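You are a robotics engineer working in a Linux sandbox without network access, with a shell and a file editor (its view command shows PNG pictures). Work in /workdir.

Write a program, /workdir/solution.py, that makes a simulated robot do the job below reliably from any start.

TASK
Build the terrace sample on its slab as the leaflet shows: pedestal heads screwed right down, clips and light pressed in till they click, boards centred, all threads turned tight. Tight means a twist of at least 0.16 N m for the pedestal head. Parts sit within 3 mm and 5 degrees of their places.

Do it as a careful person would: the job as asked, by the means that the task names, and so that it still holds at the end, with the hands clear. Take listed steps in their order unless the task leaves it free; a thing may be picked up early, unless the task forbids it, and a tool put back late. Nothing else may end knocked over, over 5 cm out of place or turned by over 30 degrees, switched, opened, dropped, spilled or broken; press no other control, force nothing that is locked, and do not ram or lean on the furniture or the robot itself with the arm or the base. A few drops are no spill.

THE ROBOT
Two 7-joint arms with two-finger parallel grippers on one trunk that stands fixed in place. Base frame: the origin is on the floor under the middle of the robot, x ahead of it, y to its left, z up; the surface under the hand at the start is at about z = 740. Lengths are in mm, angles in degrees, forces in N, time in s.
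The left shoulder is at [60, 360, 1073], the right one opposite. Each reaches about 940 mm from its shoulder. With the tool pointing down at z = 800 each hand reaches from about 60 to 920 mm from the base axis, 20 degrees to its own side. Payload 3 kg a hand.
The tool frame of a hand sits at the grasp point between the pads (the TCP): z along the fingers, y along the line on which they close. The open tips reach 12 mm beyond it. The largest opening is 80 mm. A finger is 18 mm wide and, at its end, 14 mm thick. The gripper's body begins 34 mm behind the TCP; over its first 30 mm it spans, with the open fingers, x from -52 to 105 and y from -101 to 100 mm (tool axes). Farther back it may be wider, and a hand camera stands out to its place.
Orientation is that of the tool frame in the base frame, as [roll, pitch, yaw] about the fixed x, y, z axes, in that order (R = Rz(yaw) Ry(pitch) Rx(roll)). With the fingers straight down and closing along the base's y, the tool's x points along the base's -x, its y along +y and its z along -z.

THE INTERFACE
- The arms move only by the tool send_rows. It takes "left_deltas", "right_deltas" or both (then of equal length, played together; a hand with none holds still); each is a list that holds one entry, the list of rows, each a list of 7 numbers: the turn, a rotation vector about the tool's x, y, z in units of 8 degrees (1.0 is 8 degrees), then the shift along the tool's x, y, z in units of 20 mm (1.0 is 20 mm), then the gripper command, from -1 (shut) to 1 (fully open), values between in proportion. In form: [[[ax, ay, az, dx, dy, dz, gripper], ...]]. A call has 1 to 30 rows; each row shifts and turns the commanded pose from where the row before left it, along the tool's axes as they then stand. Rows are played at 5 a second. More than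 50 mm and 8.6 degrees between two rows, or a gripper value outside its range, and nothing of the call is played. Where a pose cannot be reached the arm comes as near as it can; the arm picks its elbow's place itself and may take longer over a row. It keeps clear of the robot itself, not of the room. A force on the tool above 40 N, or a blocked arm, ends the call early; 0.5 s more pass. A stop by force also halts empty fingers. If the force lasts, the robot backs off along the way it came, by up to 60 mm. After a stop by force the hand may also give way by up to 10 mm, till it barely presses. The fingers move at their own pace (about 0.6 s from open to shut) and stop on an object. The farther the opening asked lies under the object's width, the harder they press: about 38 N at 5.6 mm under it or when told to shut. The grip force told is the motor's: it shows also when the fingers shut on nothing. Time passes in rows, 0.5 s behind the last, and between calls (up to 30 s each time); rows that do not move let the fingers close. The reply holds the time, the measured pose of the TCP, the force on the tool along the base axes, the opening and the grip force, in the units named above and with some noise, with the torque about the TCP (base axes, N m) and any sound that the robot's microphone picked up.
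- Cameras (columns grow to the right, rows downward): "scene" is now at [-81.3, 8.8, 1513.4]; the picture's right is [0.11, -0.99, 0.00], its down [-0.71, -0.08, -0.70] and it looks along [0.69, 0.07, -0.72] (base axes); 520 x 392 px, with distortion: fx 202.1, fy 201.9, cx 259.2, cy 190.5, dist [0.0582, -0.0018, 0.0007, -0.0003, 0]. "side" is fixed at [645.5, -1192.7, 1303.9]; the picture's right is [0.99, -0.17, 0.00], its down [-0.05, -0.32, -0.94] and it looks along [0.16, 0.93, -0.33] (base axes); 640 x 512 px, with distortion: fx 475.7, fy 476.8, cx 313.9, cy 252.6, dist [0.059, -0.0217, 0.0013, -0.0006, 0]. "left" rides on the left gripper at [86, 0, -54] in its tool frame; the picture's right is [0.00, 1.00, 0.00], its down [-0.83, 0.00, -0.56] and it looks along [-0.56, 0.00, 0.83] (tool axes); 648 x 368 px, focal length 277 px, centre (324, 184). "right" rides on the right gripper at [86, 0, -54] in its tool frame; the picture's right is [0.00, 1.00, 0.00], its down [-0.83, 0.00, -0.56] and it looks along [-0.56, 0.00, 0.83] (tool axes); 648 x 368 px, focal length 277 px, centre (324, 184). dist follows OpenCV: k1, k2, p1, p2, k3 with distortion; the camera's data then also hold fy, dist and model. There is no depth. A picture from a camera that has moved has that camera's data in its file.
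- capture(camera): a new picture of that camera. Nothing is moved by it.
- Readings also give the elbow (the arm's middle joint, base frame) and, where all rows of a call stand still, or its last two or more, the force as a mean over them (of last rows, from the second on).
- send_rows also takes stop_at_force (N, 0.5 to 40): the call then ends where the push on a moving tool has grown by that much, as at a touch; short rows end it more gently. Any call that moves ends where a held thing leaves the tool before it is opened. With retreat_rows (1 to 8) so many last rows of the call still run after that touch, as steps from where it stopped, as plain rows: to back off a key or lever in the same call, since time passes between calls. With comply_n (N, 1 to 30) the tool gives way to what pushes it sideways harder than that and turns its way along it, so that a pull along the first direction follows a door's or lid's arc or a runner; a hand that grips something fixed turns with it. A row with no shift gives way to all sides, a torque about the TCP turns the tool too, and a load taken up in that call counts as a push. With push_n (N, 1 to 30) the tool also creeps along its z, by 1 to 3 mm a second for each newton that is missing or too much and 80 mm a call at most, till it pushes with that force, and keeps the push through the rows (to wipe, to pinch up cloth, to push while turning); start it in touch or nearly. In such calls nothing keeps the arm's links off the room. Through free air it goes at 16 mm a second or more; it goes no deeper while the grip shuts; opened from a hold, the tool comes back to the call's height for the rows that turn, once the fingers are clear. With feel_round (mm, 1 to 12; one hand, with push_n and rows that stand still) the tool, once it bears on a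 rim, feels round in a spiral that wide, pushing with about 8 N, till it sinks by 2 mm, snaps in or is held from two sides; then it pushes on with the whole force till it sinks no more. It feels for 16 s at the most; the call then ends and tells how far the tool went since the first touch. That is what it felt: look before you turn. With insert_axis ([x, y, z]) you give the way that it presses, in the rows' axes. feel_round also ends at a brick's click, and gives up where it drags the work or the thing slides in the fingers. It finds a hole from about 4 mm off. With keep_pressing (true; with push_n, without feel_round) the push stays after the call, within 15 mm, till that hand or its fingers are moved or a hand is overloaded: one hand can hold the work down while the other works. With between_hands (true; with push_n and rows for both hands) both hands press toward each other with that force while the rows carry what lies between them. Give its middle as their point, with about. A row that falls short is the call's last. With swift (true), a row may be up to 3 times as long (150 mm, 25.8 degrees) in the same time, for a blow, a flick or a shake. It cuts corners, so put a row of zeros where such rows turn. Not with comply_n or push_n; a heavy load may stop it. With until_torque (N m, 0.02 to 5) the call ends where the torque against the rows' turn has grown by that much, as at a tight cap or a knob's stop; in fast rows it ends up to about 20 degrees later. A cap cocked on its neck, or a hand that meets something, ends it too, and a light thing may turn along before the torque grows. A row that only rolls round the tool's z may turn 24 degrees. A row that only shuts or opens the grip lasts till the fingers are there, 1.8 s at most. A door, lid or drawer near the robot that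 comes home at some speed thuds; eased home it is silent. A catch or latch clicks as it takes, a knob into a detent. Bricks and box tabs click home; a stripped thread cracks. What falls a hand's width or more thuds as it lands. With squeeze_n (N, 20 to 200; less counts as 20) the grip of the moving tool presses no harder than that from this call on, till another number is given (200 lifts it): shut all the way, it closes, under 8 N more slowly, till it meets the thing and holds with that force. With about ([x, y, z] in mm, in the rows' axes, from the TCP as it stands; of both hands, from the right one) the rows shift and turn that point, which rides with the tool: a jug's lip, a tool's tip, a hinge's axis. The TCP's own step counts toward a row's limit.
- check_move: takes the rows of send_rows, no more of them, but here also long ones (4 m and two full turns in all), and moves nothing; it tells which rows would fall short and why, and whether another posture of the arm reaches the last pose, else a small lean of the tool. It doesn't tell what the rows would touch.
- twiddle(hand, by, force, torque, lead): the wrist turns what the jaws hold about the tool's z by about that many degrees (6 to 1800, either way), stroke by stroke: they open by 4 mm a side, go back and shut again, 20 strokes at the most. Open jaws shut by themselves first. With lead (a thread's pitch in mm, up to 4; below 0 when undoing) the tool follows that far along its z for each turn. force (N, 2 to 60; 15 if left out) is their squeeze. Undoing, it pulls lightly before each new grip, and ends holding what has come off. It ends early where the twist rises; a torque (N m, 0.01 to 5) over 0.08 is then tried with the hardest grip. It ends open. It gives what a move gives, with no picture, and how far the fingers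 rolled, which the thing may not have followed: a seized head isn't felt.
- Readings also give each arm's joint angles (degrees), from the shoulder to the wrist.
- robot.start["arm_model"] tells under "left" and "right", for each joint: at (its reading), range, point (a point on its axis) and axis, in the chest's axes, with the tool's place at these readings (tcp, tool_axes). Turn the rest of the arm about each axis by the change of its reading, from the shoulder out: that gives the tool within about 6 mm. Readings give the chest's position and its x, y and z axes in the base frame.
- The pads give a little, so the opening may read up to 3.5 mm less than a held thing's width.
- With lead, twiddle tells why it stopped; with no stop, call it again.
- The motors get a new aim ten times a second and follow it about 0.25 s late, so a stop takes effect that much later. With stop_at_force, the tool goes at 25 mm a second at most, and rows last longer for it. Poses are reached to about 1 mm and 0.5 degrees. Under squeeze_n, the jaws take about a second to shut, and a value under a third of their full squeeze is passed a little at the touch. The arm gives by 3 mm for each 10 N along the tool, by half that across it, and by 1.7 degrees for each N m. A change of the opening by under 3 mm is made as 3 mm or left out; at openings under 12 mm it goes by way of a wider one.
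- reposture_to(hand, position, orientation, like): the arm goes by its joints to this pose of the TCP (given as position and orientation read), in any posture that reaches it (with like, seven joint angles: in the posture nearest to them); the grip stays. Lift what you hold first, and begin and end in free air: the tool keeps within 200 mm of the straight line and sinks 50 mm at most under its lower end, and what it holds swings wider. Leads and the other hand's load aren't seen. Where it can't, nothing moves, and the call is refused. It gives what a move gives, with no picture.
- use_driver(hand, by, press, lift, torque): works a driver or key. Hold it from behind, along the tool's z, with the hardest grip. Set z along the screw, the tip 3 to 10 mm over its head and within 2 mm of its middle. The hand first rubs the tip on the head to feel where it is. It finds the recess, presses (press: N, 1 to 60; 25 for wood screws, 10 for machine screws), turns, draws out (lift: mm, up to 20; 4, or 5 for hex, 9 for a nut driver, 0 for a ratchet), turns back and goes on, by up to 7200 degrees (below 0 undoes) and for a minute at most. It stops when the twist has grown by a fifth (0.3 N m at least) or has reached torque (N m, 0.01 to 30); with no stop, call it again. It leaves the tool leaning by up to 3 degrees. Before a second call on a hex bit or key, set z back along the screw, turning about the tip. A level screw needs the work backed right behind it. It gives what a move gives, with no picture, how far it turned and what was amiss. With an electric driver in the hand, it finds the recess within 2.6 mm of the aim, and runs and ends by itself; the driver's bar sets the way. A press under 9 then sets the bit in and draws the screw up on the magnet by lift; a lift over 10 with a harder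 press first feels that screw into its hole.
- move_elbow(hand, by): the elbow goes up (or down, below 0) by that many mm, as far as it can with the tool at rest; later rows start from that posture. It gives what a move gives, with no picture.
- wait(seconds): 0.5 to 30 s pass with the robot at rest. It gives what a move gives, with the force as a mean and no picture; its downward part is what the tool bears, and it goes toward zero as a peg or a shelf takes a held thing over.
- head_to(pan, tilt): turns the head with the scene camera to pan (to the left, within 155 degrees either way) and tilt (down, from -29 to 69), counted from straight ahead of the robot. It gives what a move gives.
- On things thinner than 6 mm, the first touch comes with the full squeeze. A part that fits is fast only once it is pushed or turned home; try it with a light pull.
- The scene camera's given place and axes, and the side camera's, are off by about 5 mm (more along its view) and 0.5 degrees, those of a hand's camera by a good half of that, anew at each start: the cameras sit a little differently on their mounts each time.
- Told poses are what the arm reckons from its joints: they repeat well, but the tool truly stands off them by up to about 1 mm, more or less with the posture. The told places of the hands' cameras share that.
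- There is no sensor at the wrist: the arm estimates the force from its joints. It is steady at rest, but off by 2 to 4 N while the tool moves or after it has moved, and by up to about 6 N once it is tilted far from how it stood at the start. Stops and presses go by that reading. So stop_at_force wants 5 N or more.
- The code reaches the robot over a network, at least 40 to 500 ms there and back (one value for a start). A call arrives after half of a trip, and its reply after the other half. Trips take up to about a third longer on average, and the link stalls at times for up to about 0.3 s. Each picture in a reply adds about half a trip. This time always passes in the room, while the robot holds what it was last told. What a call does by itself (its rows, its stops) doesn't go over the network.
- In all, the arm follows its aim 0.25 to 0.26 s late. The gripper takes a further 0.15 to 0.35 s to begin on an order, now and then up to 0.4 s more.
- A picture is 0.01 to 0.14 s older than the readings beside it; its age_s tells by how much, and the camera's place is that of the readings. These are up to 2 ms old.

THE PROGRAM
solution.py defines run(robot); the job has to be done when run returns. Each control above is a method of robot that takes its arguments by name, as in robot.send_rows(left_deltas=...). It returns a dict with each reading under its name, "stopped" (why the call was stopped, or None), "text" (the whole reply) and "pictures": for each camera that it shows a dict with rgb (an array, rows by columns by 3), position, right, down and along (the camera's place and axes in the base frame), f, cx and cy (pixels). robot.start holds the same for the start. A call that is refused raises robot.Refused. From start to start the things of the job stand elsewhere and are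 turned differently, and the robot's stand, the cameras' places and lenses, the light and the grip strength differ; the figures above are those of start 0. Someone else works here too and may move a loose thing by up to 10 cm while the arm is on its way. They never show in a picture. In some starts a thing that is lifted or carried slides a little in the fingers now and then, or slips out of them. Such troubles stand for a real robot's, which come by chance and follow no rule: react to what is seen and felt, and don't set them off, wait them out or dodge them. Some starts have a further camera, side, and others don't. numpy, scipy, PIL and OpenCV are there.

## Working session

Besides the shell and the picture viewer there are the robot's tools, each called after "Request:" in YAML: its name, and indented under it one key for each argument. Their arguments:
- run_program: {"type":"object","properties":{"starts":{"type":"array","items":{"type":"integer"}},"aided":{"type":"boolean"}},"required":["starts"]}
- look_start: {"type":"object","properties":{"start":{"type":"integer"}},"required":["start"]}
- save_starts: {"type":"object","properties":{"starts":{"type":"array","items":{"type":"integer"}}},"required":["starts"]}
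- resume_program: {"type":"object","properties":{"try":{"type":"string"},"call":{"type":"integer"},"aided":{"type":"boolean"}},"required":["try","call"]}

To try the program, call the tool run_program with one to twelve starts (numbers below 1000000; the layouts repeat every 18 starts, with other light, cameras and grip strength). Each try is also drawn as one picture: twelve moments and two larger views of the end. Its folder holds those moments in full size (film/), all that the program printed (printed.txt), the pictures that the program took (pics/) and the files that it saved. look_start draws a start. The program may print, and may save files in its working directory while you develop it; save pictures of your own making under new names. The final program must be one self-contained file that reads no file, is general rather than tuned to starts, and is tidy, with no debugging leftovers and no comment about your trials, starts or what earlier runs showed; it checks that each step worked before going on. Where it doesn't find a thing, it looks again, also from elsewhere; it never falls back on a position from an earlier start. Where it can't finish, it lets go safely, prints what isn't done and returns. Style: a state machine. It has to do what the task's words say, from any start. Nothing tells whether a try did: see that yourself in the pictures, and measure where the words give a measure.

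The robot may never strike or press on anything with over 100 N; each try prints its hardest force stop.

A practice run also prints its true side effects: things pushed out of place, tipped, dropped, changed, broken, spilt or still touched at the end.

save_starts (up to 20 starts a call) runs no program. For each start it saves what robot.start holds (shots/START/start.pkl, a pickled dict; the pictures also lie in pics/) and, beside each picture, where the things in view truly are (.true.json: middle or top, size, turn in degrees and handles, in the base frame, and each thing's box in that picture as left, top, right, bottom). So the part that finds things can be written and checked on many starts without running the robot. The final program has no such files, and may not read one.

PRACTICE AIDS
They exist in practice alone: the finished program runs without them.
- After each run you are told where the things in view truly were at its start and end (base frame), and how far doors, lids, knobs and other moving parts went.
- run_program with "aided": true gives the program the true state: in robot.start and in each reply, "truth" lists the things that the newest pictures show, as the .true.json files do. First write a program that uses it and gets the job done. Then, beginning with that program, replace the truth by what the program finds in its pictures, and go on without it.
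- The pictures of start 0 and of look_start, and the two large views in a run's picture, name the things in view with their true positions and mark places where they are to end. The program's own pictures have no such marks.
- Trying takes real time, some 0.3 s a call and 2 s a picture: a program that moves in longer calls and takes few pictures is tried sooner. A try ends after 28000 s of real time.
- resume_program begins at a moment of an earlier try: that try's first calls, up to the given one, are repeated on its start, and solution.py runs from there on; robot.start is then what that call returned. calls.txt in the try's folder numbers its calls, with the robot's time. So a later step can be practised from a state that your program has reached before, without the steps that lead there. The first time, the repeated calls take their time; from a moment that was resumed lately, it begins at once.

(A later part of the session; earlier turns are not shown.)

```bash
cd /workdir; ls; ls dev tmp runs; wc -l dev/*.py; cat dev/p1_geometry.py dev/p2_parts.py
```

```text
dev
pics
runs
shots
solution.py
start0
tmp
dev:
dbg.py
e1.py
e2.py
e3.py
e4.py
e5.py
e6.py
e7.py
e8.py
geo.py
lib0.py
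lib1.py
mont.py
p1_geometry.py
p2_parts.py
p3_vision.py
p4_arms.py
p5_world.py
vis0.py

runs:
002_start0
003_start0
004_start0
005_start0
005_start6
006_start0
007_start0
008_start0
008_start4
008_start6
009_start0
009_start4
009_start6

tmp:
cal.py
cal_left.png
cal_right.png
col.py
geo2.py
leaf.py
m.py
m_left.png
m_right.png
m_scene.png
mount_start0_left.npy
mount_start0_right.npy
mount_start6_left.npy
mount_start6_right.npy
plan.py
t1.py
t2.py
t3.py
t4.py
t5.py
v.png
v1.png
v2.png
v3.png
   14 dev/dbg.py
   13 dev/e1.py
   34 dev/e2.py
   28 dev/e3.py
   19 dev/e4.py
   18 dev/e5.py
   19 dev/e6.py
   56 dev/e7.py
   68 dev/e8.py
   17 dev/geo.py
   63 dev/lib0.py
   72 dev/lib1.py
   11 dev/mont.py
   77 dev/p1_geometry.py
  178 dev/p2_parts.py
  207 dev/p3_vision.py
  160 dev/p4_arms.py
  140 dev/p5_world.py
   82 dev/vis0.py
 1276 total
import math
from dataclasses import dataclass
from enum import Enum, auto
from functools import cached_property

import cv2
import numpy as np
from scipy.spatial.transform import Rotation

# ---------------------------------------------------------------- poses (4 x 4 matrices; mm and degrees)

UP = np.array([0.0, 0.0, 1.0])
DOWN = np.diag([-1.0, 1.0, -1.0])      # fingers straight down, camera on the robot's side


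def pose(p=(0, 0, 0), axes=None):
    T = np.eye(4)
    T[:3, 3] = p
    if axes is not None:
        T[:3, :3] = axes
    return T


def shift(x=0.0, y=0.0, z=0.0):
    return pose((x, y, z))


def turn(axis, degrees):
    """Rotation matrix about 'x', 'y', 'z' or a vector."""
    axis = np.eye(3)["xyz".index(axis)] if isinstance(axis, str) else unit(axis)
    return Rotation.from_rotvec(axis * degrees, degrees=True).as_matrix()


def spin(axis, degrees):
    return pose(axes=turn(axis, degrees))


def twist(x):
    """The pose of a shift x[:3] and a rotation vector x[3:]."""
    return pose(x[:3], Rotation.from_rotvec(np.array(x[3:], float), degrees=True).as_matrix())


def rotation_vector(axes):
    return Rotation.from_matrix(axes).as_rotvec(degrees=True)


def inverse(T):
    return pose(-T[:3, :3].T @ T[:3, 3], T[:3, :3].T)


def apply(T, points):
    return np.asarray(points, float) @ T[:3, :3].T + T[:3, 3]


def norm(v):
    return float(np.linalg.norm(v))


def unit(v):
    return np.asarray(v, float) / max(norm(v), 1e-9)


def wrap(degrees, period=360.0):
    return (degrees + period / 2) % period - period / 2


def heading(v):
    return math.degrees(math.atan2(v[1], v[0]))


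def tilt(T):
    """The angle between a part's own z and the vertical."""
    return math.degrees(math.acos(np.clip(T[2, 2], -1, 1)))


def flat(x, y, z, yaw=0.0):
    return pose((x, y, z), turn("z", yaw))


# ---------------------------------------------------------------- shapes (own frame: z up from the underside, x lengthwise)

@dataclass(frozen=True, eq=False)
class Solid:
    """A convex piece, as points on its skin. Its outline is sought by its colour; with none it only hides things."""
    points: np.ndarray
    colour: str = None
    mark: bool = False      # its top face serves to spot the part


def lathe(colour, *profile, at=(0, 0), mark=False):
    """A round piece from (radius, height) pairs."""
    angles = np.linspace(0, 2 * np.pi, 40, endpoint=False)
    radius, top = profile[-1]
    rings = [np.column_stack([at[0] + r * np.cos(angles), at[1] + r * np.sin(angles), np.full(40, z)])
             for r, z in (*profile, (radius / 2, top))]
    return Solid(np.vstack(rings), colour, mark)


def block(colour, xs, ys, zs, mark=False):
    grids = [np.linspace(low, high, math.ceil(abs(high - low) / 6) + 1) for low, high in (xs, ys)]
    return Solid(np.stack(np.meshgrid(*grids, zs), -1).reshape(-1, 3), colour, mark)


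@dataclass(frozen=True)
class Hold:
    """A way to hold a part: the fingertips' height over its underside, the tool's lean, and how little it is liked."""
    tips: float
    roll: float = 0.0
    pitch: float = 0.0
    cost: float = 0.0

    def tool(self, opening):
        axes = turn("x", self.roll) @ turn("y", self.pitch) @ DOWN
        corners = [(x, y * (opening / 2 + FINGER), TIP) for x in (-9, 9) for y in (-1, 1)]
        lowest = (np.array(corners) @ axes.T)[:, 2].min()
        return pose((*(-7 * axes[:2, 2]), self.tips - lowest), axes)


def leaning(tips, *pitches):
    return [Hold(tips, 0, side * pitch, pitch) for pitch in pitches for side in ((1, -1) if pitch else (1,))]


@dataclass(frozen=True, eq=False)
class Kind:
    name: str
    solids: list
    period: float           # the turn that maps it onto itself; 0 if it is round
    width: float = 0.0      # between the jaws
    opening: float = 0.0    # of the jaws as they come down round it
    holds: list = ()
    entry: float = 0.0      # how far over its place it first meets what guides it
    rest: float = 0.0       # how far over its place it may come to rest by itself
    drop: float = 0.0       # from how high it may be let go where the fingers can't follow it down
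    clicks: bool = False    # it has a stem that is pressed home

    @cached_property
    def skin(self):
        return np.vstack([solid.points for solid in self.solids])

    @cached_property
    def size(self):
        """Half its length, half its width, and its height."""
        return self.skin.max(0)

    @property
    def turns(self):
        return np.arange(0, 360, self.period or 15)


FINGER = 14.5       # a fingertip's thickness
TIP = 12.0          # how far the tips reach beyond the TCP
TABLE_Z = 740.0
SLAB_TOP, HOLDER_TOP = 15.0, 12.0
STUDS = [(88, 80), (88, -80), (-88, 80), (-88, -80)]
BOARD_SOLID = block("wood", (-120, 120), (-29, 29), (0, 21), mark=True)
BOARD_HOLDS = [Hold(8), Hold(13, cost=3), Hold(8, 0, 12, 15), Hold(8, 0, -12, 15)]

SLAB = Kind("slab", period=360, solids=[
    block(None, (-135, 135), (-135, 135), (0, SLAB_TOP)),
    block("green", (-128.5, -111.5), (-32.5, 32.5), (SLAB_TOP + 0.1,), mark=True),
    *(lathe("dark", (38, 15), (38, 19), at=at, mark=True) for at in STUDS),
    *(lathe("dark", (20.5, 19), (20.5, 37.5), at=at) for at in STUDS),
    *(lathe("yellow", (14, 38), (14, 51), (12, 53), at=at) for at in STUDS)])
HOLDER = Kind("holder", period=180, solids=[block("tan", (-101, 101), (-42.5, 42.5), (0, HOLDER_TOP), mark=True)])
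HEAD = Kind("head", period=0, width=50, opening=62, holds=leaning(12, 0, 12, 24), entry=16, rest=12, solids=[
    lathe("dark", (20.5, 0), (20.5, 19.5)),
    lathe("dark", (25.8, 19.5), (25.8, 25.3), (24.8, 26.3), mark=True),
    lathe("dark", (4, 26.3), (4, 49), (1.5, 53))])
PAD = Kind("pad", period=0, width=39, opening=54, holds=leaning(1.5, 0, 10, 20), entry=27, solids=[
    lathe("red", (20.8, 0), (20.8, 8), mark=True)])
JOIST = Kind("joist", period=180, width=36, opening=50, entry=19, solids=[
    block(None, (-102, 102), (-18, 18), (0, 24)),
    *(block("strip", (-101, 101), (11 * side, 16 * side), (24.1,), mark=True) for side in (-1, 1)),
    *(lathe("hole", (4.7, 24.1), at=(x, 0)) for x in (-88, -66, 0, 66, 88))],
    # Leaning across the joist gains reach and keeps the gripper's body off the leaflet behind it.
    holds=[Hold(10, cost=45)] + [Hold(2, side * roll, pitch, roll + abs(pitch))
                                 for roll in (14, 19) for side in (1, -1) for pitch in (0, 12, -12)])
CLIP = Kind("clip", period=0, width=17, opening=30, holds=leaning(2, 0, 12, 24), entry=8, rest=2, clicks=True, solids=[
    lathe("blue", (2, -8), (4, -6), (4, -0.5)),
    lathe("blue", (8.9, 0), (8.9, 10), (7, 12), mark=True)])
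BOARD = Kind("board", period=180, width=57.6, opening=67, holds=BOARD_HOLDS, entry=12, drop=9.5, solids=[BOARD_SOLID])
DRILLED = Kind("drilled board", period=180, width=57.6, opening=67, holds=BOARD_HOLDS, entry=12, drop=9.5, solids=[
    BOARD_SOLID, lathe("hole", (8.5, 21.1))])
BORE = Kind("bore", period=0, solids=DRILLED.solids[1:])
LIGHT = Kind("light", period=0, width=30.5, opening=45, holds=leaning(1.5, 0, 12, 24), entry=12, rest=2, clicks=True,
             solids=[lathe(None, (8, -12), (8, -0.5)),
                     lathe(None, (16.5, 0), (16.5, 8), (14.5, 9.9)),
                     lathe("lens", (12.15, 10), mark=True)])


def gripper_boxes(opening):
    """The gripper in its tool frame, as (x, y, z) ranges; the fingers come first."""
    inner = opening / 2
    fingers = [((-10, 10), sorted((side * (inner + near), side * (inner + far))), zs) for side in (-1, 1)
               for near, far, zs in ((0, FINGER, (-5, TIP)), (3, 17.5, (-9, -5)), (4, 21, (-14, -9)), (7, 27, (-34, -14)))]
    body = [((-24, 24), (-102, 102), (-64, -34)), ((-34, 34), (-102, 102), (-120, -64)),
            ((-52, -22), (-17, 17), (-80, -42)), ((22, 108), (-10, 10), (-120, -62)), ((76, 108), (-16, 16), (-76, -41))]
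    return np.array(fingers + body, float)


class Part:
    """A thing in the room. Its pose is kept relative to what bears it (the slab, a hand), if anything does."""

    def __init__(self, kind, place):
        self.kind, self.bearer, self.local = kind, None, place

    @property
    def pose(self):
        return self.local if self.bearer is None else self.bearer.pose @ self.local

    @pose.setter
    def pose(self, place):
        self.local = place if self.bearer is None else inverse(self.bearer.pose) @ place

    @property
    def at(self):
        return self.pose[:3, 3]

    def pass_to(self, bearer):
        place = self.pose
        self.bearer = bearer
        self.pose = place

    @property
    def skin(self):
        return apply(self.pose, self.kind.skin)

    @property
    def middle(self):
        return apply(self.pose, (0, 0, self.kind.size[2] / 2))

    def covers(self, points, margin=0.0):
        """Which of the points lie straight over or under the part."""
        x, y = abs(apply(inverse(self.pose), points)[..., :2]).T
        length, width = self.kind.size[:2] + margin
        return (x < length) & (y < width) if self.kind.period else np.hypot(x, y) < length


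@dataclass(eq=False)
class Seat:
    """A place of the sample, given relative to the slab or to the part in another seat."""
    kind: Kind
    local: np.ndarray
    on: "Seat" = None
    part: Part = None


def leaflet_steps():
    """The sample's seats in the leaflet's order. The middle board comes last, as its neighbours hinder the fingers."""
    heads = [Seat(HEAD, flat(x, y, 38)) for x, y in STUDS]
    pads = [Seat(PAD, shift(z=26.3), head) for head in heads]
    joists = [Seat(JOIST, flat(0, y, 72.3)) for y in (80, -80)]
    clips = [Seat(CLIP, shift(x, 0, 24), joist) for joist in joists for x in (66, 0, -66)]
    boards = [Seat(kind, flat(x, 0, 96.3, 90)) for kind, x in ((BOARD, 66), (BOARD, -66), (DRILLED, 0))]
    return heads + pads + joists + clips + boards + [Seat(LIGHT, shift(z=21), boards[-1])]
```

```bash
cd /workdir; cat dev/p3_vision.py
```

```text
# ---------------------------------------------------------------- seeing

CAMERA = np.array([86.0, 0.0, -54.0])       # a hand camera's place and line of sight in the tool frame
SIGHT = np.array([-0.5613, 0.0, 0.8277])

# For each colour: the mix of red, green and blue that drops across its outline, and the least drop that counts.
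CONTRAST = {"dark": ((-1 / 3, -1 / 3, -1 / 3), 0.10), "strip": ((-1 / 3, -1 / 3, -1 / 3), 0.08),
            "hole": ((1 / 3, 1 / 3, 1 / 3), 0.06), "lens": ((1 / 3, 1 / 3, 1 / 3), 0.08),
            "red": ((0.93, -1.07, -0.07), 0.08), "blue": ((-0.57, -0.57, 0.93), 0.10), "yellow": ((0, 1, -1), 0.15),
            "green": ((-1, 1, 0), 0.07), "wood": ((0.9, -0.1, -1.1), 0.05), "tan": ((1, 0, -1), 0.08)}
# Red less green and green less blue, over the brightness.
HUES = {"grey": (0, 0), "red": (0.85, 0.1), "blue": (-0.33, -0.7), "yellow": (0.18, 0.68), "green": (-0.35, 0.03),
        "wood": (0.27, 0.19), "tan": (0.15, 0.26)}


class Shot:
    """A picture from a hand's camera, scaled so that the table is white."""

    def __init__(self, picture, mount=np.eye(4)):
        rgb = picture["rgb"].astype(np.float32)
        light = rgb.mean(2)
        grey = np.ptp(rgb, axis=2) < 0.28 * light
        grey &= light >= np.median(light[grey])
        self.rgb = rgb / np.median(rgb[grey], axis=0)
        axes = np.column_stack([picture["right"], picture["down"], picture["along"]])
        self.told = pose(picture["position"], Rotation.from_matrix(axes).as_matrix())
        self.camera = self.told @ mount
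        self.focus, self.centre = picture["f"], np.array([picture["cx"], picture["cy"]]) - 0.5
        self.fingers = []       # the hand's own fingers, which hide things

    def pixels(self, points):
        """Where points given in the camera's frame appear."""
        return self.centre + self.focus * points[..., :2] / np.maximum(points[..., 2:], 1.0)

    def contrast(self, colour):
        return self.rgb @ np.float32(CONTRAST[colour][0])

    def mask(self, colour):
        """How much each pixel looks like that colour, from 0 to 1."""
        rgb = cv2.GaussianBlur(self.rgb, (0, 0), 0.7)
        light = rgb.mean(2)
        hue = -np.diff(rgb, axis=2) / (light[..., None] + 0.1)
        nearest = np.argmin([((hue - centre) ** 2).sum(2) for centre in HUES.values()], axis=0)
        named = {name: nearest == index for index, name in enumerate(HUES)}
        if colour == "strip":
            around = cv2.morphologyEx(light, cv2.MORPH_CLOSE, np.ones((11, 11)))
            return np.float32(np.clip((0.86 - light / (around + 0.05)) / 0.25, 0, 1) * named["grey"])
        if colour == "lens":
            around = cv2.morphologyEx(light, cv2.MORPH_OPEN, np.ones((41, 41)))
            return np.float32((light > 1.2 * around) & (light > 0.75) & named["grey"])
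        if colour == "dark":
            return np.float32((light < 0.42) & named["grey"])
        return np.float32(named[colour])


def spot(shot, kind, level):
    """Likely poses of parts of a kind that lie flat at that height, the likeliest first."""
    grain, corner, size = 2.0, np.array([380.0, -660.0]), (350, 660)
    marks = [solid for solid in kind.solids if solid.mark]
    ground = np.stack(np.meshgrid(*(corner[k] + grain * np.arange(size[k]) for k in (0, 1)), indexing="ij"), -1)
    half = int(max(np.linalg.norm(solid.points[:, :2], axis=1).max() for solid in marks) / grain) + 6

    def draw(canvas, points, value):
        cv2.fillConvexPoly(canvas, cv2.convexHull(np.int32(16 * points[:, ::-1])), value, shift=4)

    plans = {}
    for solid in marks:
        if solid.colour not in plans:
            heights = np.full((*size, 1), level + solid.points[:, 2].max())
            where = np.float32(shot.pixels(apply(inverse(shot.camera), np.dstack([ground, heights]))))
            plans[solid.colour] = cv2.remap(shot.mask(solid.colour), where[..., 0], where[..., 1], cv2.INTER_LINEAR)
    yaws = np.arange(-kind.period / 2, kind.period / 2, 3.0) if kind.period else [0.0]
    best, best_yaw = np.zeros(size, np.float32), np.zeros(size)
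    for yaw in yaws:
        score = 0
        for colour, plan in plans.items():
            inside = np.zeros((2 * half + 1, 2 * half + 1), np.float32)
            for solid in marks:
                if solid.colour == colour:
                    draw(inside, (solid.points @ turn("z", yaw).T)[:, :2] / grain + half, 1)
            around = cv2.dilate(inside, np.ones((9, 9))) - inside
            score += cv2.filter2D(plan, -1, inside / inside.sum() - 0.6 * around / around.sum()) / len(plans)
        best_yaw[score > best] = yaw
        best = np.maximum(best, score)
    found = []
    while best.max() > 0.35 and len(found) < 14:
        index = np.unravel_index(best.argmax(), size)
        found.append(flat(*ground[index], level, best_yaw[index]))
        draw(best, (apply(found[-1], 1.3 * np.vstack([m.points for m in marks]))[:, :2] - corner) / grain, 0)
    return found


def outline(shot, points):
    """Evenly spaced points on the outline of a convex piece (camera frame), with their pixels and outward normals."""
    pixels = shot.pixels(points)
    hull = cv2.convexHull(np.float32(pixels), returnPoints=False)[:, 0]
    hull = np.append(hull, hull[0])
    sides = np.diff(pixels[hull], axis=0)
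    lengths = np.linalg.norm(sides, axis=1) + 1e-9
    ends = np.append(0, np.cumsum(lengths))
    steps = np.linspace(0, ends[-1], int(np.clip(ends[-1] / 3.5, 12, 1200)), endpoint=False)
    side = np.searchsorted(ends, steps, "right") - 1
    share = ((steps - ends[side]) / lengths[side])[:, None]
    first, second = points[hull[side]], points[hull[side + 1]]
    share = share * first[:, 2:] / (share * first[:, 2:] + (1 - share) * second[:, 2:])
    samples = first + share * (second - first)
    return samples, shot.pixels(samples), sides[side, ::-1] * (1, -1) / lengths[side, None]


def visible_outlines(shot, camera, sought, others):
    """The outlines of the sought parts that nothing hides, as (colour, points in the base frame, pixels, normals)."""
    pieces = [(apply(place, solid.points), solid.colour, index < len(sought))
              for index, (solids, place) in enumerate(sought + others + shot.fingers) for solid in solids]
    pieces.sort(key=lambda piece: piece[0][:, 2].max())
    height, width = shot.rgb.shape[:2]
    front = np.full((height, width), -1, np.int16)
    drawn, to_camera = [], inverse(camera)
    for index, (points, colour, wanted) in enumerate(pieces):
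        points = apply(to_camera, points)
        points = points[points[:, 2] > 20]
        if len(points) > 3:
            cv2.fillConvexPoly(front, cv2.convexHull(np.int32(16 * shot.pixels(points))), index, shift=4)
            if wanted and colour:
                drawn.append((index, colour, points))
    colours = np.array([colour or "" for _, colour, _ in pieces] + [""])
    for index, colour, points in drawn:
        samples, pixels, normals = outline(shot, points)
        keep = ((pixels > 5) & (pixels < (width - 6, height - 6))).all(1)
        samples, pixels, normals = samples[keep], pixels[keep], normals[keep]
        inside, outside = (front[tuple(np.rint(pixels + step * normals).astype(int).T[::-1])] for step in (-1, 3))
        keep = (inside == index) & (outside < index) & (colours[outside] != colour)
        if keep.any():
            yield colour, apply(camera, samples[keep]), pixels[keep], normals[keep]


def find_edges(shot, colour, pixels, normals, reach):
    """The offsets along the normals to the strongest nearby edge of that colour, and where there is one."""
    image = shot.contrast(colour)
    steps = np.arange(-reach - 2, reach + 2.01, 0.5)
    profile = 0
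    for aside in (-1, 0, 1):
        where = np.float32((pixels + aside * normals[:, ::-1] * (-1, 1))[:, None] + steps[:, None] * normals[:, None])
        profile += cv2.remap(image, where[..., 0], where[..., 1], cv2.INTER_LINEAR, borderMode=cv2.BORDER_REPLICATE) / 3
    smooth = (profile[:, :-2] + profile[:, 1:-1] + profile[:, 2:]) / 3
    drop = smooth[:, :-4] - smooth[:, 4:]
    if colour == "hole":
        drop = abs(drop)
    before, here, after, steps = drop[:, :-2], drop[:, 1:-1], drop[:, 2:], steps[4:-4]
    peaks = here * (here >= before) * (here > after)
    best = np.arange(len(pixels)), np.argmax(peaks * np.exp(-0.5 * (steps / (reach + 1)) ** 2), axis=1)
    bend = np.minimum(before[best] - 2 * here[best] + after[best], -1e-6)
    return steps[best[1]] + 0.25 * (before[best] - after[best]) / bend, peaks[best] > CONTRAST[colour][1]


@dataclass
class Fit:
    pose: np.ndarray
    mount: np.ndarray       # the correction found for the camera's place
    share: float            # of the outline that should show, the share that lies on an edge
    count: int

    @property
    def good(self):
        return self.share > 0.5 and self.count >= 12


def fit(shots, part, others, slack, reach=10, riders=(), mount_slack=(0,) * 6):
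    """Move a part, with what rides on it, till its outlines lie on the pictures' edges.

    slack: how far it may be off along and about its own axes. mount_slack: the same for the camera on its hand.
    """
    start = part.pose
    members = [(member.kind.solids, inverse(start) @ member.pose) for member in (part, *riders)]
    others = [(other.kind.solids, other.pose) for other in others if other is not part and other not in riders]
    slack = np.array([*slack, *mount_slack], float)
    free = np.eye(12)[slack > 0] * slack
    x, share, count = np.zeros(12), 0.0, 0

    def misses(x):
        return np.concatenate([((shot.pixels(apply(inverse(shot.camera @ twist(x[6:])) @ start @ twist(x[:6]), points))
                                 - edges) * normals).sum(1) for shot, points, edges, normals in matches])

    for reach in (reach, 0.6 * reach, 0.35 * reach, 2, 2):
        place, matches, expected = start @ twist(x[:6]), [], 0
        for shot in shots:
            sought = [(solids, place @ local) for solids, local in members]
            found = []
            for colour, points, pixels, normals in visible_outlines(shot, shot.camera @ twist(x[6:]), sought, others):
                offsets, seen = find_edges(shot, colour, pixels, normals, max(2, round(reach)))
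                found.append(np.hstack([apply(inverse(place), points), pixels + offsets[:, None] * normals, normals])[seen])
                expected += len(seen)
            if found:
                matches.append((shot, *np.hsplit(np.vstack(found), (3, 5))))
        if sum(len(match[1]) for match in matches) < 6:
            return Fit(start, np.eye(4), 0.0, 0)
        for _ in range(3):
            miss = misses(x)
            slopes = np.column_stack([(misses(x + 1e-3 * step) - miss) * 1e3 for step in free])
            weights = 150 / (len(miss) + 50) / (1 + (miss / max(0.5, reach / 4)) ** 2)
            weighted = slopes.T * weights
            pull = x[slack > 0] / slack[slack > 0]
            x = x - np.linalg.solve(weighted @ slopes + np.eye(len(free)), weighted @ miss + pull) @ free
        count = int((abs(misses(x)) < 1.2).sum())
        share = count / expected
    return Fit(start @ twist(x[:6]), twist(x[6:]), share, count)
```

```bash
cd /workdir; cat dev/p4_arms.py dev/p5_world.py
```

```text
# ---------------------------------------------------------------- arms

WRIST_BEHIND, WRIST_ASIDE = 207.0, 88.0     # the wrist's centre, from the TCP
WRIST_REACH = 713.0                         # how far from the shoulder that centre can be
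WRIST_SWING = 140.0                         # how far the last joint may turn either way from the middle of its range


class Trouble(Exception):
    """Something didn't go as the present step needs it to."""


class Link:
    """The robot, with its newest readings."""

    def __init__(self, robot):
        self.robot, self.reading = robot, robot.start

    def send(self, **arguments):
        try:
            self.reading = self.robot.send_rows(**arguments)
        except self.robot.Refused as refusal:
            raise Trouble(f"a move was refused: {refusal}")
        return self.reading["stopped"]

    def heard(self, *sounds):
        return any(line.startswith("heard") and sound in line
                   for line in self.reading["text"].splitlines() for sound in sounds)


class Arm:
    """One arm with its gripper and camera. `aim` is the pose last commanded, `pose` the one measured."""

    def __init__(self, link, side):
        self.link, self.side = link, side
        start = link.reading
        self.sign = 1 if side == "left" else -1
        self.shoulder = np.add(start["chest position"], start["arm_model"][side]["point"][0])
        self.aim, self.opening = self.pose, self.width
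        self.camera_seat = inverse(self.pose) @ Shot(start["pictures"][side]).told
        self.mount = np.eye(4)      # the camera's true place relative to its told one
        self.load = None

    def read(self, name):
        return np.array(self.link.reading[f"{self.side}_{name}"], float)

    @property
    def pose(self):
        return pose(self.read("position"), Rotation.from_euler("xyz", self.read("orientation"), degrees=True).as_matrix())

    @property
    def width(self):
        return float(self.read("width"))

    @property
    def holds_load(self):
        return self.load is not None and self.width > self.load.kind.width / 2

    def bearing(self, point):
        return heading(np.asarray(point)[:2] - self.shoulder[:2])

    def middle_yaw(self, point):
        """The tool's yaw at which the last joint stands in the middle of its range."""
        return self.bearing(point) - 45 * self.sign

    def angles(self, tool):
        """The tool's yaw, counted so that the last joint can follow it, and its lean as a rotation vector."""
        axis = np.cross(-UP, tool[:3, 2])
        lean = unit(axis) * math.degrees(math.atan2(norm(axis), -tool[2, 2]))
        yaw = heading(twist([0, 0, 0, *-lean])[:3, :3] @ tool[:3, 1]) - 90
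        middle = self.middle_yaw(tool[:3, 3])
        return middle + wrap(yaw - middle), lean

    def spare_reach(self, tool):
        """By how many mm the pose lies within the arm's reach."""
        if abs(self.angles(tool)[0] - self.middle_yaw(tool[:3, 3])) > WRIST_SWING:
            return -math.inf
        x, y, z = apply(inverse(tool), self.shoulder)
        return WRIST_REACH - math.hypot(math.hypot(x, y) - WRIST_ASIDE, z + WRIST_BEHIND)

    def line(self, start, goal, step):
        """Poses along the straight way between two poses, a row apart."""
        (yaw, lean), (goal_yaw, goal_lean) = self.angles(start), self.angles(goal)
        way = goal[:3, 3] - start[:3, 3]
        rows = max(1, math.ceil(max(norm(way) / step, (abs(goal_yaw - yaw) + norm(goal_lean - lean)) / 8.4)))
        return [twist([*(start[:3, 3] + t * way), *(lean + t * (goal_lean - lean))])
                @ pose(axes=turn("z", yaw + t * (goal_yaw - yaw)) @ DOWN) for t in np.arange(1, rows + 1) / rows]

    def rows(self, poses):
        """The rows that lead through these poses; the aim moves on to the last."""
        rows = []
        for goal in poses:
            step = inverse(self.aim) @ goal
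            rows.append([*rotation_vector(step[:3, :3]) / 8, *step[:3, 3] / 20, min(1.0, self.opening / 40 - 1)])
            self.aim = goal
        return [np.round(rows, 6).tolist()]

    def play(self, poses, **options):
        """Go through the poses. Tells whether the force or torque named in the options ended the move."""
        for first in range(0, len(poses), 30):
            stopped = self.link.send(**{f"{self.side}_deltas": self.rows(poses[first:first + 30])}, **options)
            if stopped or "out of reach" in self.link.reading["text"]:
                self.aim = self.pose
            if self.load and not self.holds_load:
                raise Trouble(f"the {self.load.kind.name} left the fingers")
            if stopped and ("stop_at_force" in options or "until_torque" in options):
                return True
            if stopped:
                raise Trouble(f"the {self.side} arm was stopped: {stopped}")
        return False

    def move(self, *goals, step=45.0, rest=0, **options):
        """Go straight from goal to goal, with a pause at each corner."""
        poses = [self.aim]
        for goal in goals:
            poses += self.line(poses[-1], goal, step) + [goal]
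        return self.play(poses[1:-1] + [goals[-1]] * rest, **options)

    def align(self, goal):
        """In free air: take out what is left between the measured pose and the goal."""
        for _ in range(2):
            miss = inverse(self.pose) @ goal
            if norm(miss[:3, 3]) < 0.7 and norm(rotation_vector(miss[:3, :3])) < 0.5:
                return
            self.aim = self.pose
            self.move(goal, step=20, rest=1)
        if norm(goal[:3, 3] - self.pose[:3, 3]) > 3:
            raise Trouble(f"the {self.side} hand doesn't get to its place")

    def roll(self, degrees, lead=0.0, step=22.5, rest=0, **options):
        """Turn about the tool's z, following a thread of that lead."""
        rows = max(1, math.ceil(abs(degrees) / step))
        poses = [self.aim @ pose((0, 0, lead * angle / 360), turn("z", angle))
                 for angle in np.arange(1, rows + 1) * degrees / rows]
        return self.play(poses + poses[-1:] * rest, **options)

    def grip(self, opening, squeeze=200):
        self.opening = opening
        self.play([self.aim], squeeze_n=squeeze)

    def shoot(self, picture=None):
        shot = Shot(picture or self.link.robot.capture(camera=self.side)["pictures"][self.side], self.mount)
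        fingers = [block(None, *box) for box in gripper_boxes(self.width)[:8]]
        shot.fingers = [(fingers, shot.told @ inverse(self.camera_seat))]
        return shot

    def view(self, point, distance, axes):
        """The pose from which the camera looks at a point, leaning outward as far as the reach asks for."""
        outward = turn("z", self.bearing(point)) @ (0, -1, 0)
        for lean in range(0, 40, 5):
            leaning_axes = turn(outward, lean) @ axes
            tool = pose(point - leaning_axes @ (CAMERA + distance * SIGHT), leaning_axes)
            if self.spare_reach(tool) > 0:
                return tool
        raise Trouble(f"the {self.side} camera can't get a view of {np.round(point)}")

    def facing(self, point, yaw=0.0, lean=0.0):
        """Tool axes with the camera on the shoulder's side of the point (or turned by yaw), leaning outward."""
        return turn("z", self.bearing(point)) @ turn("y", -lean) @ turn("z", yaw) @ DOWN


# ---------------------------------------------------------------- what is where

class World:
    """The slab, the parts seen so far and the room between them."""

    def __init__(self):
        self.slab = None
        self.parts = []
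        self.table = TABLE_Z

    def loose(self, *kinds):
        return [part for part in self.parts if part.kind in kinds and part.bearer is None]

    @property
    def mounted(self):
        return [part for part in self.parts if part.bearer is self.slab]

    def obstacles(self, *but):
        """Points on all things that are not in a hand."""
        return np.vstack([np.zeros((0, 3))] + [part.skin for part in self.parts
                                               if part not in but and not isinstance(part.bearer, Arm)])

    def room(self, tool, opening, obstacles):
        """The least distance between the gripper and anything that it could meet on its way down to that pose."""
        boxes = gripper_boxes(opening)
        lowest = lowest_point(tool, opening)
        if lowest < self.table + 0.9:
            return 0.0
        near = obstacles[(obstacles[:, 2] > lowest - 0.9) & (np.hypot(*(obstacles - tool[:3, 3])[:, :2].T) < 170)]
        points = apply(inverse(tool), near)[:, None]
        outside = np.maximum(np.maximum(boxes[..., 0] - points, points - boxes[..., 1]), 0)
        return float(np.sqrt((outside ** 2).sum(2).min(initial=1e4)))

    def ceiling(self, start, goal):
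        """The height of the tallest thing that a hand passes between two points."""
        points, way = self.obstacles(), (goal - start)[:2]
        along = np.clip((points - start)[:, :2] @ way / max(way @ way, 1e-6), 0, 1)
        near = np.linalg.norm((points - start)[:, :2] - along[:, None] * way, axis=1) < 140
        return points[near, 2].max(initial=self.table + HEAD.size[2])

    def track(self, shot):
        """Bring the slab's pose up to date from a picture. Tells whether it was seen."""
        result = fit([shot], self.slab, self.parts, (4, 4, 0.6, 0, 0, 1.2), 8, riders=self.mounted)
        if not result.good:
            for place in spot(shot, SLAB, self.table)[:2]:
                before, self.slab.pose = self.slab.pose, place
                result = fit([shot], self.slab, self.parts, (6, 6, 0.6, 0, 0, 2), 10, riders=self.mounted)
                self.slab.pose = before
                if result.good and result.count > 60:
                    break
            else:
                return False
        self.slab.pose = result.pose
        return True

    def refit(self, shot, part, reach=8):
        """Fit a part that lies flat. A joist's holes repeat, so it is tried at several places along its length."""
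        slack = (5, 5, 0.2, 0, 0, 2.5 if part.kind.period else 0)
        tries = [Part(part.kind, part.pose @ shift(x)) for x in ((0, -7, 7) if part.kind is JOIST else (0,))]
        others = [other for other in self.parts if other is not part]
        return max((fit([shot], trial, others, slack, reach) for trial in tries), key=lambda result: result.share)

    def board_kind(self, shot, board):
        return DRILLED if fit([shot], Part(BORE, board.pose), [], (2, 2, 0, 0, 0, 0), 3).share > 0.6 else BOARD

    def settle(self, shot, kind, place):
        """Where a thing spotted on the table truly is, if the line of sight meets the slab or the holder first."""
        top = place[:3, 3] + UP * max(solid.points[:, 2].max() for solid in kind.solids if solid.mark)
        ray = shot.camera[:3, 3] - top
        for base in self.loose(SLAB, HOLDER):
            raised = place[:3, 3] + ray / ray[2] * (SLAB_TOP if base.kind is SLAB else HOLDER_TOP)
            if base.covers(raised):
                return pose(raised, place[:3, :3])
        return place

    def scan(self, shot, *kinds):
        """Add the upright parts of these kinds that a picture shows."""
        for kind in dict.fromkeys(BOARD if kind is DRILLED else kind for kind in kinds):
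            trials = [Part(kind, self.settle(shot, kind, place)) for place in spot(shot, kind, self.table)]
            results = [self.refit(shot, trial, 6) for trial in trials]
            for result in sorted((result for result in results if result.good), key=lambda result: -result.share):
                part, points = Part(kind, result.pose), self.obstacles()
                taken = part.covers(points[points[:, 2] > part.at[2] + 3], -3).any()
                if not taken and not (kind.clicks and part.at[2] < self.table + 5):
                    part.kind = self.board_kind(shot, part) if kind is BOARD else kind
                    self.parts.append(part)


def lowest_point(tool, opening):
    return float(((gripper_boxes(opening) * tool[2, :3, None]).min(2).sum(1)).min() + tool[2, 3])


@dataclass
class Plan:
    """Who takes which part how, and where it goes: to its seat, or to a resting place on the way."""
    cost: float
    arm: Arm
    part: Part
    hold: Hold
    turn: float
    resting_place: np.ndarray = None

    @property
    def tool(self):
        return self.part.pose @ spin("z", self.turn) @ self.hold.tool(self.part.kind.opening)


def best_turn(world, arm, kind, place, tool_on_part, obstacles, rises=(0,)):
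    """Of the turns that leave a part at that place as it is, the one that suits the hand: (cost, turn, rise)."""
    options = [(math.inf, 0.0, 0.0)]
    for angle in kind.turns:
        for rise in rises:
            tool = shift(z=rise) @ place @ spin("z", angle) @ tool_on_part
            spare = arm.spare_reach(tool)
            room = world.room(tool, kind.opening, obstacles) if spare > 0 else 0
            if room > 0.4:
                swing = abs(arm.angles(tool)[0] - arm.bearing(tool[:3, 3]))
                options.append((3 * max(0, 8 - room) + 0.5 * max(0, 15 - spare) + 0.04 * swing + rise, angle, rise))
    return min(options)


def best_plan(world, arms, parts, goal, failed=()):
    """The cheapest way to bring one of the parts to the goal with one hand, or None."""
    plans = []
    for part in parts:
        kind, obstacles = part.kind, world.obstacles(part)
        for arm in arms:
            for hold in sorted(kind.holds, key=lambda hold: hold.cost):
                if plans and hold.cost > min(plan.cost for plan in plans):
                    break
                tool = hold.tool(kind.opening)
                taking, angle, _ = best_turn(world, arm, kind, part.pose, tool, obstacles)
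                if taking < math.inf:
                    placing = best_turn(world, arm, kind, goal, tool, obstacles, {0, kind.drop})[0]
                    penalty = sum(15 + 15 * (hold == old_hold) for old_part, old_hold in failed if old_part is part)
                    if placing < math.inf:
                        plans.append(Plan(hold.cost + taking + placing + penalty, arm, part, hold, angle))
    return min(plans, key=lambda plan: plan.cost, default=None)
```

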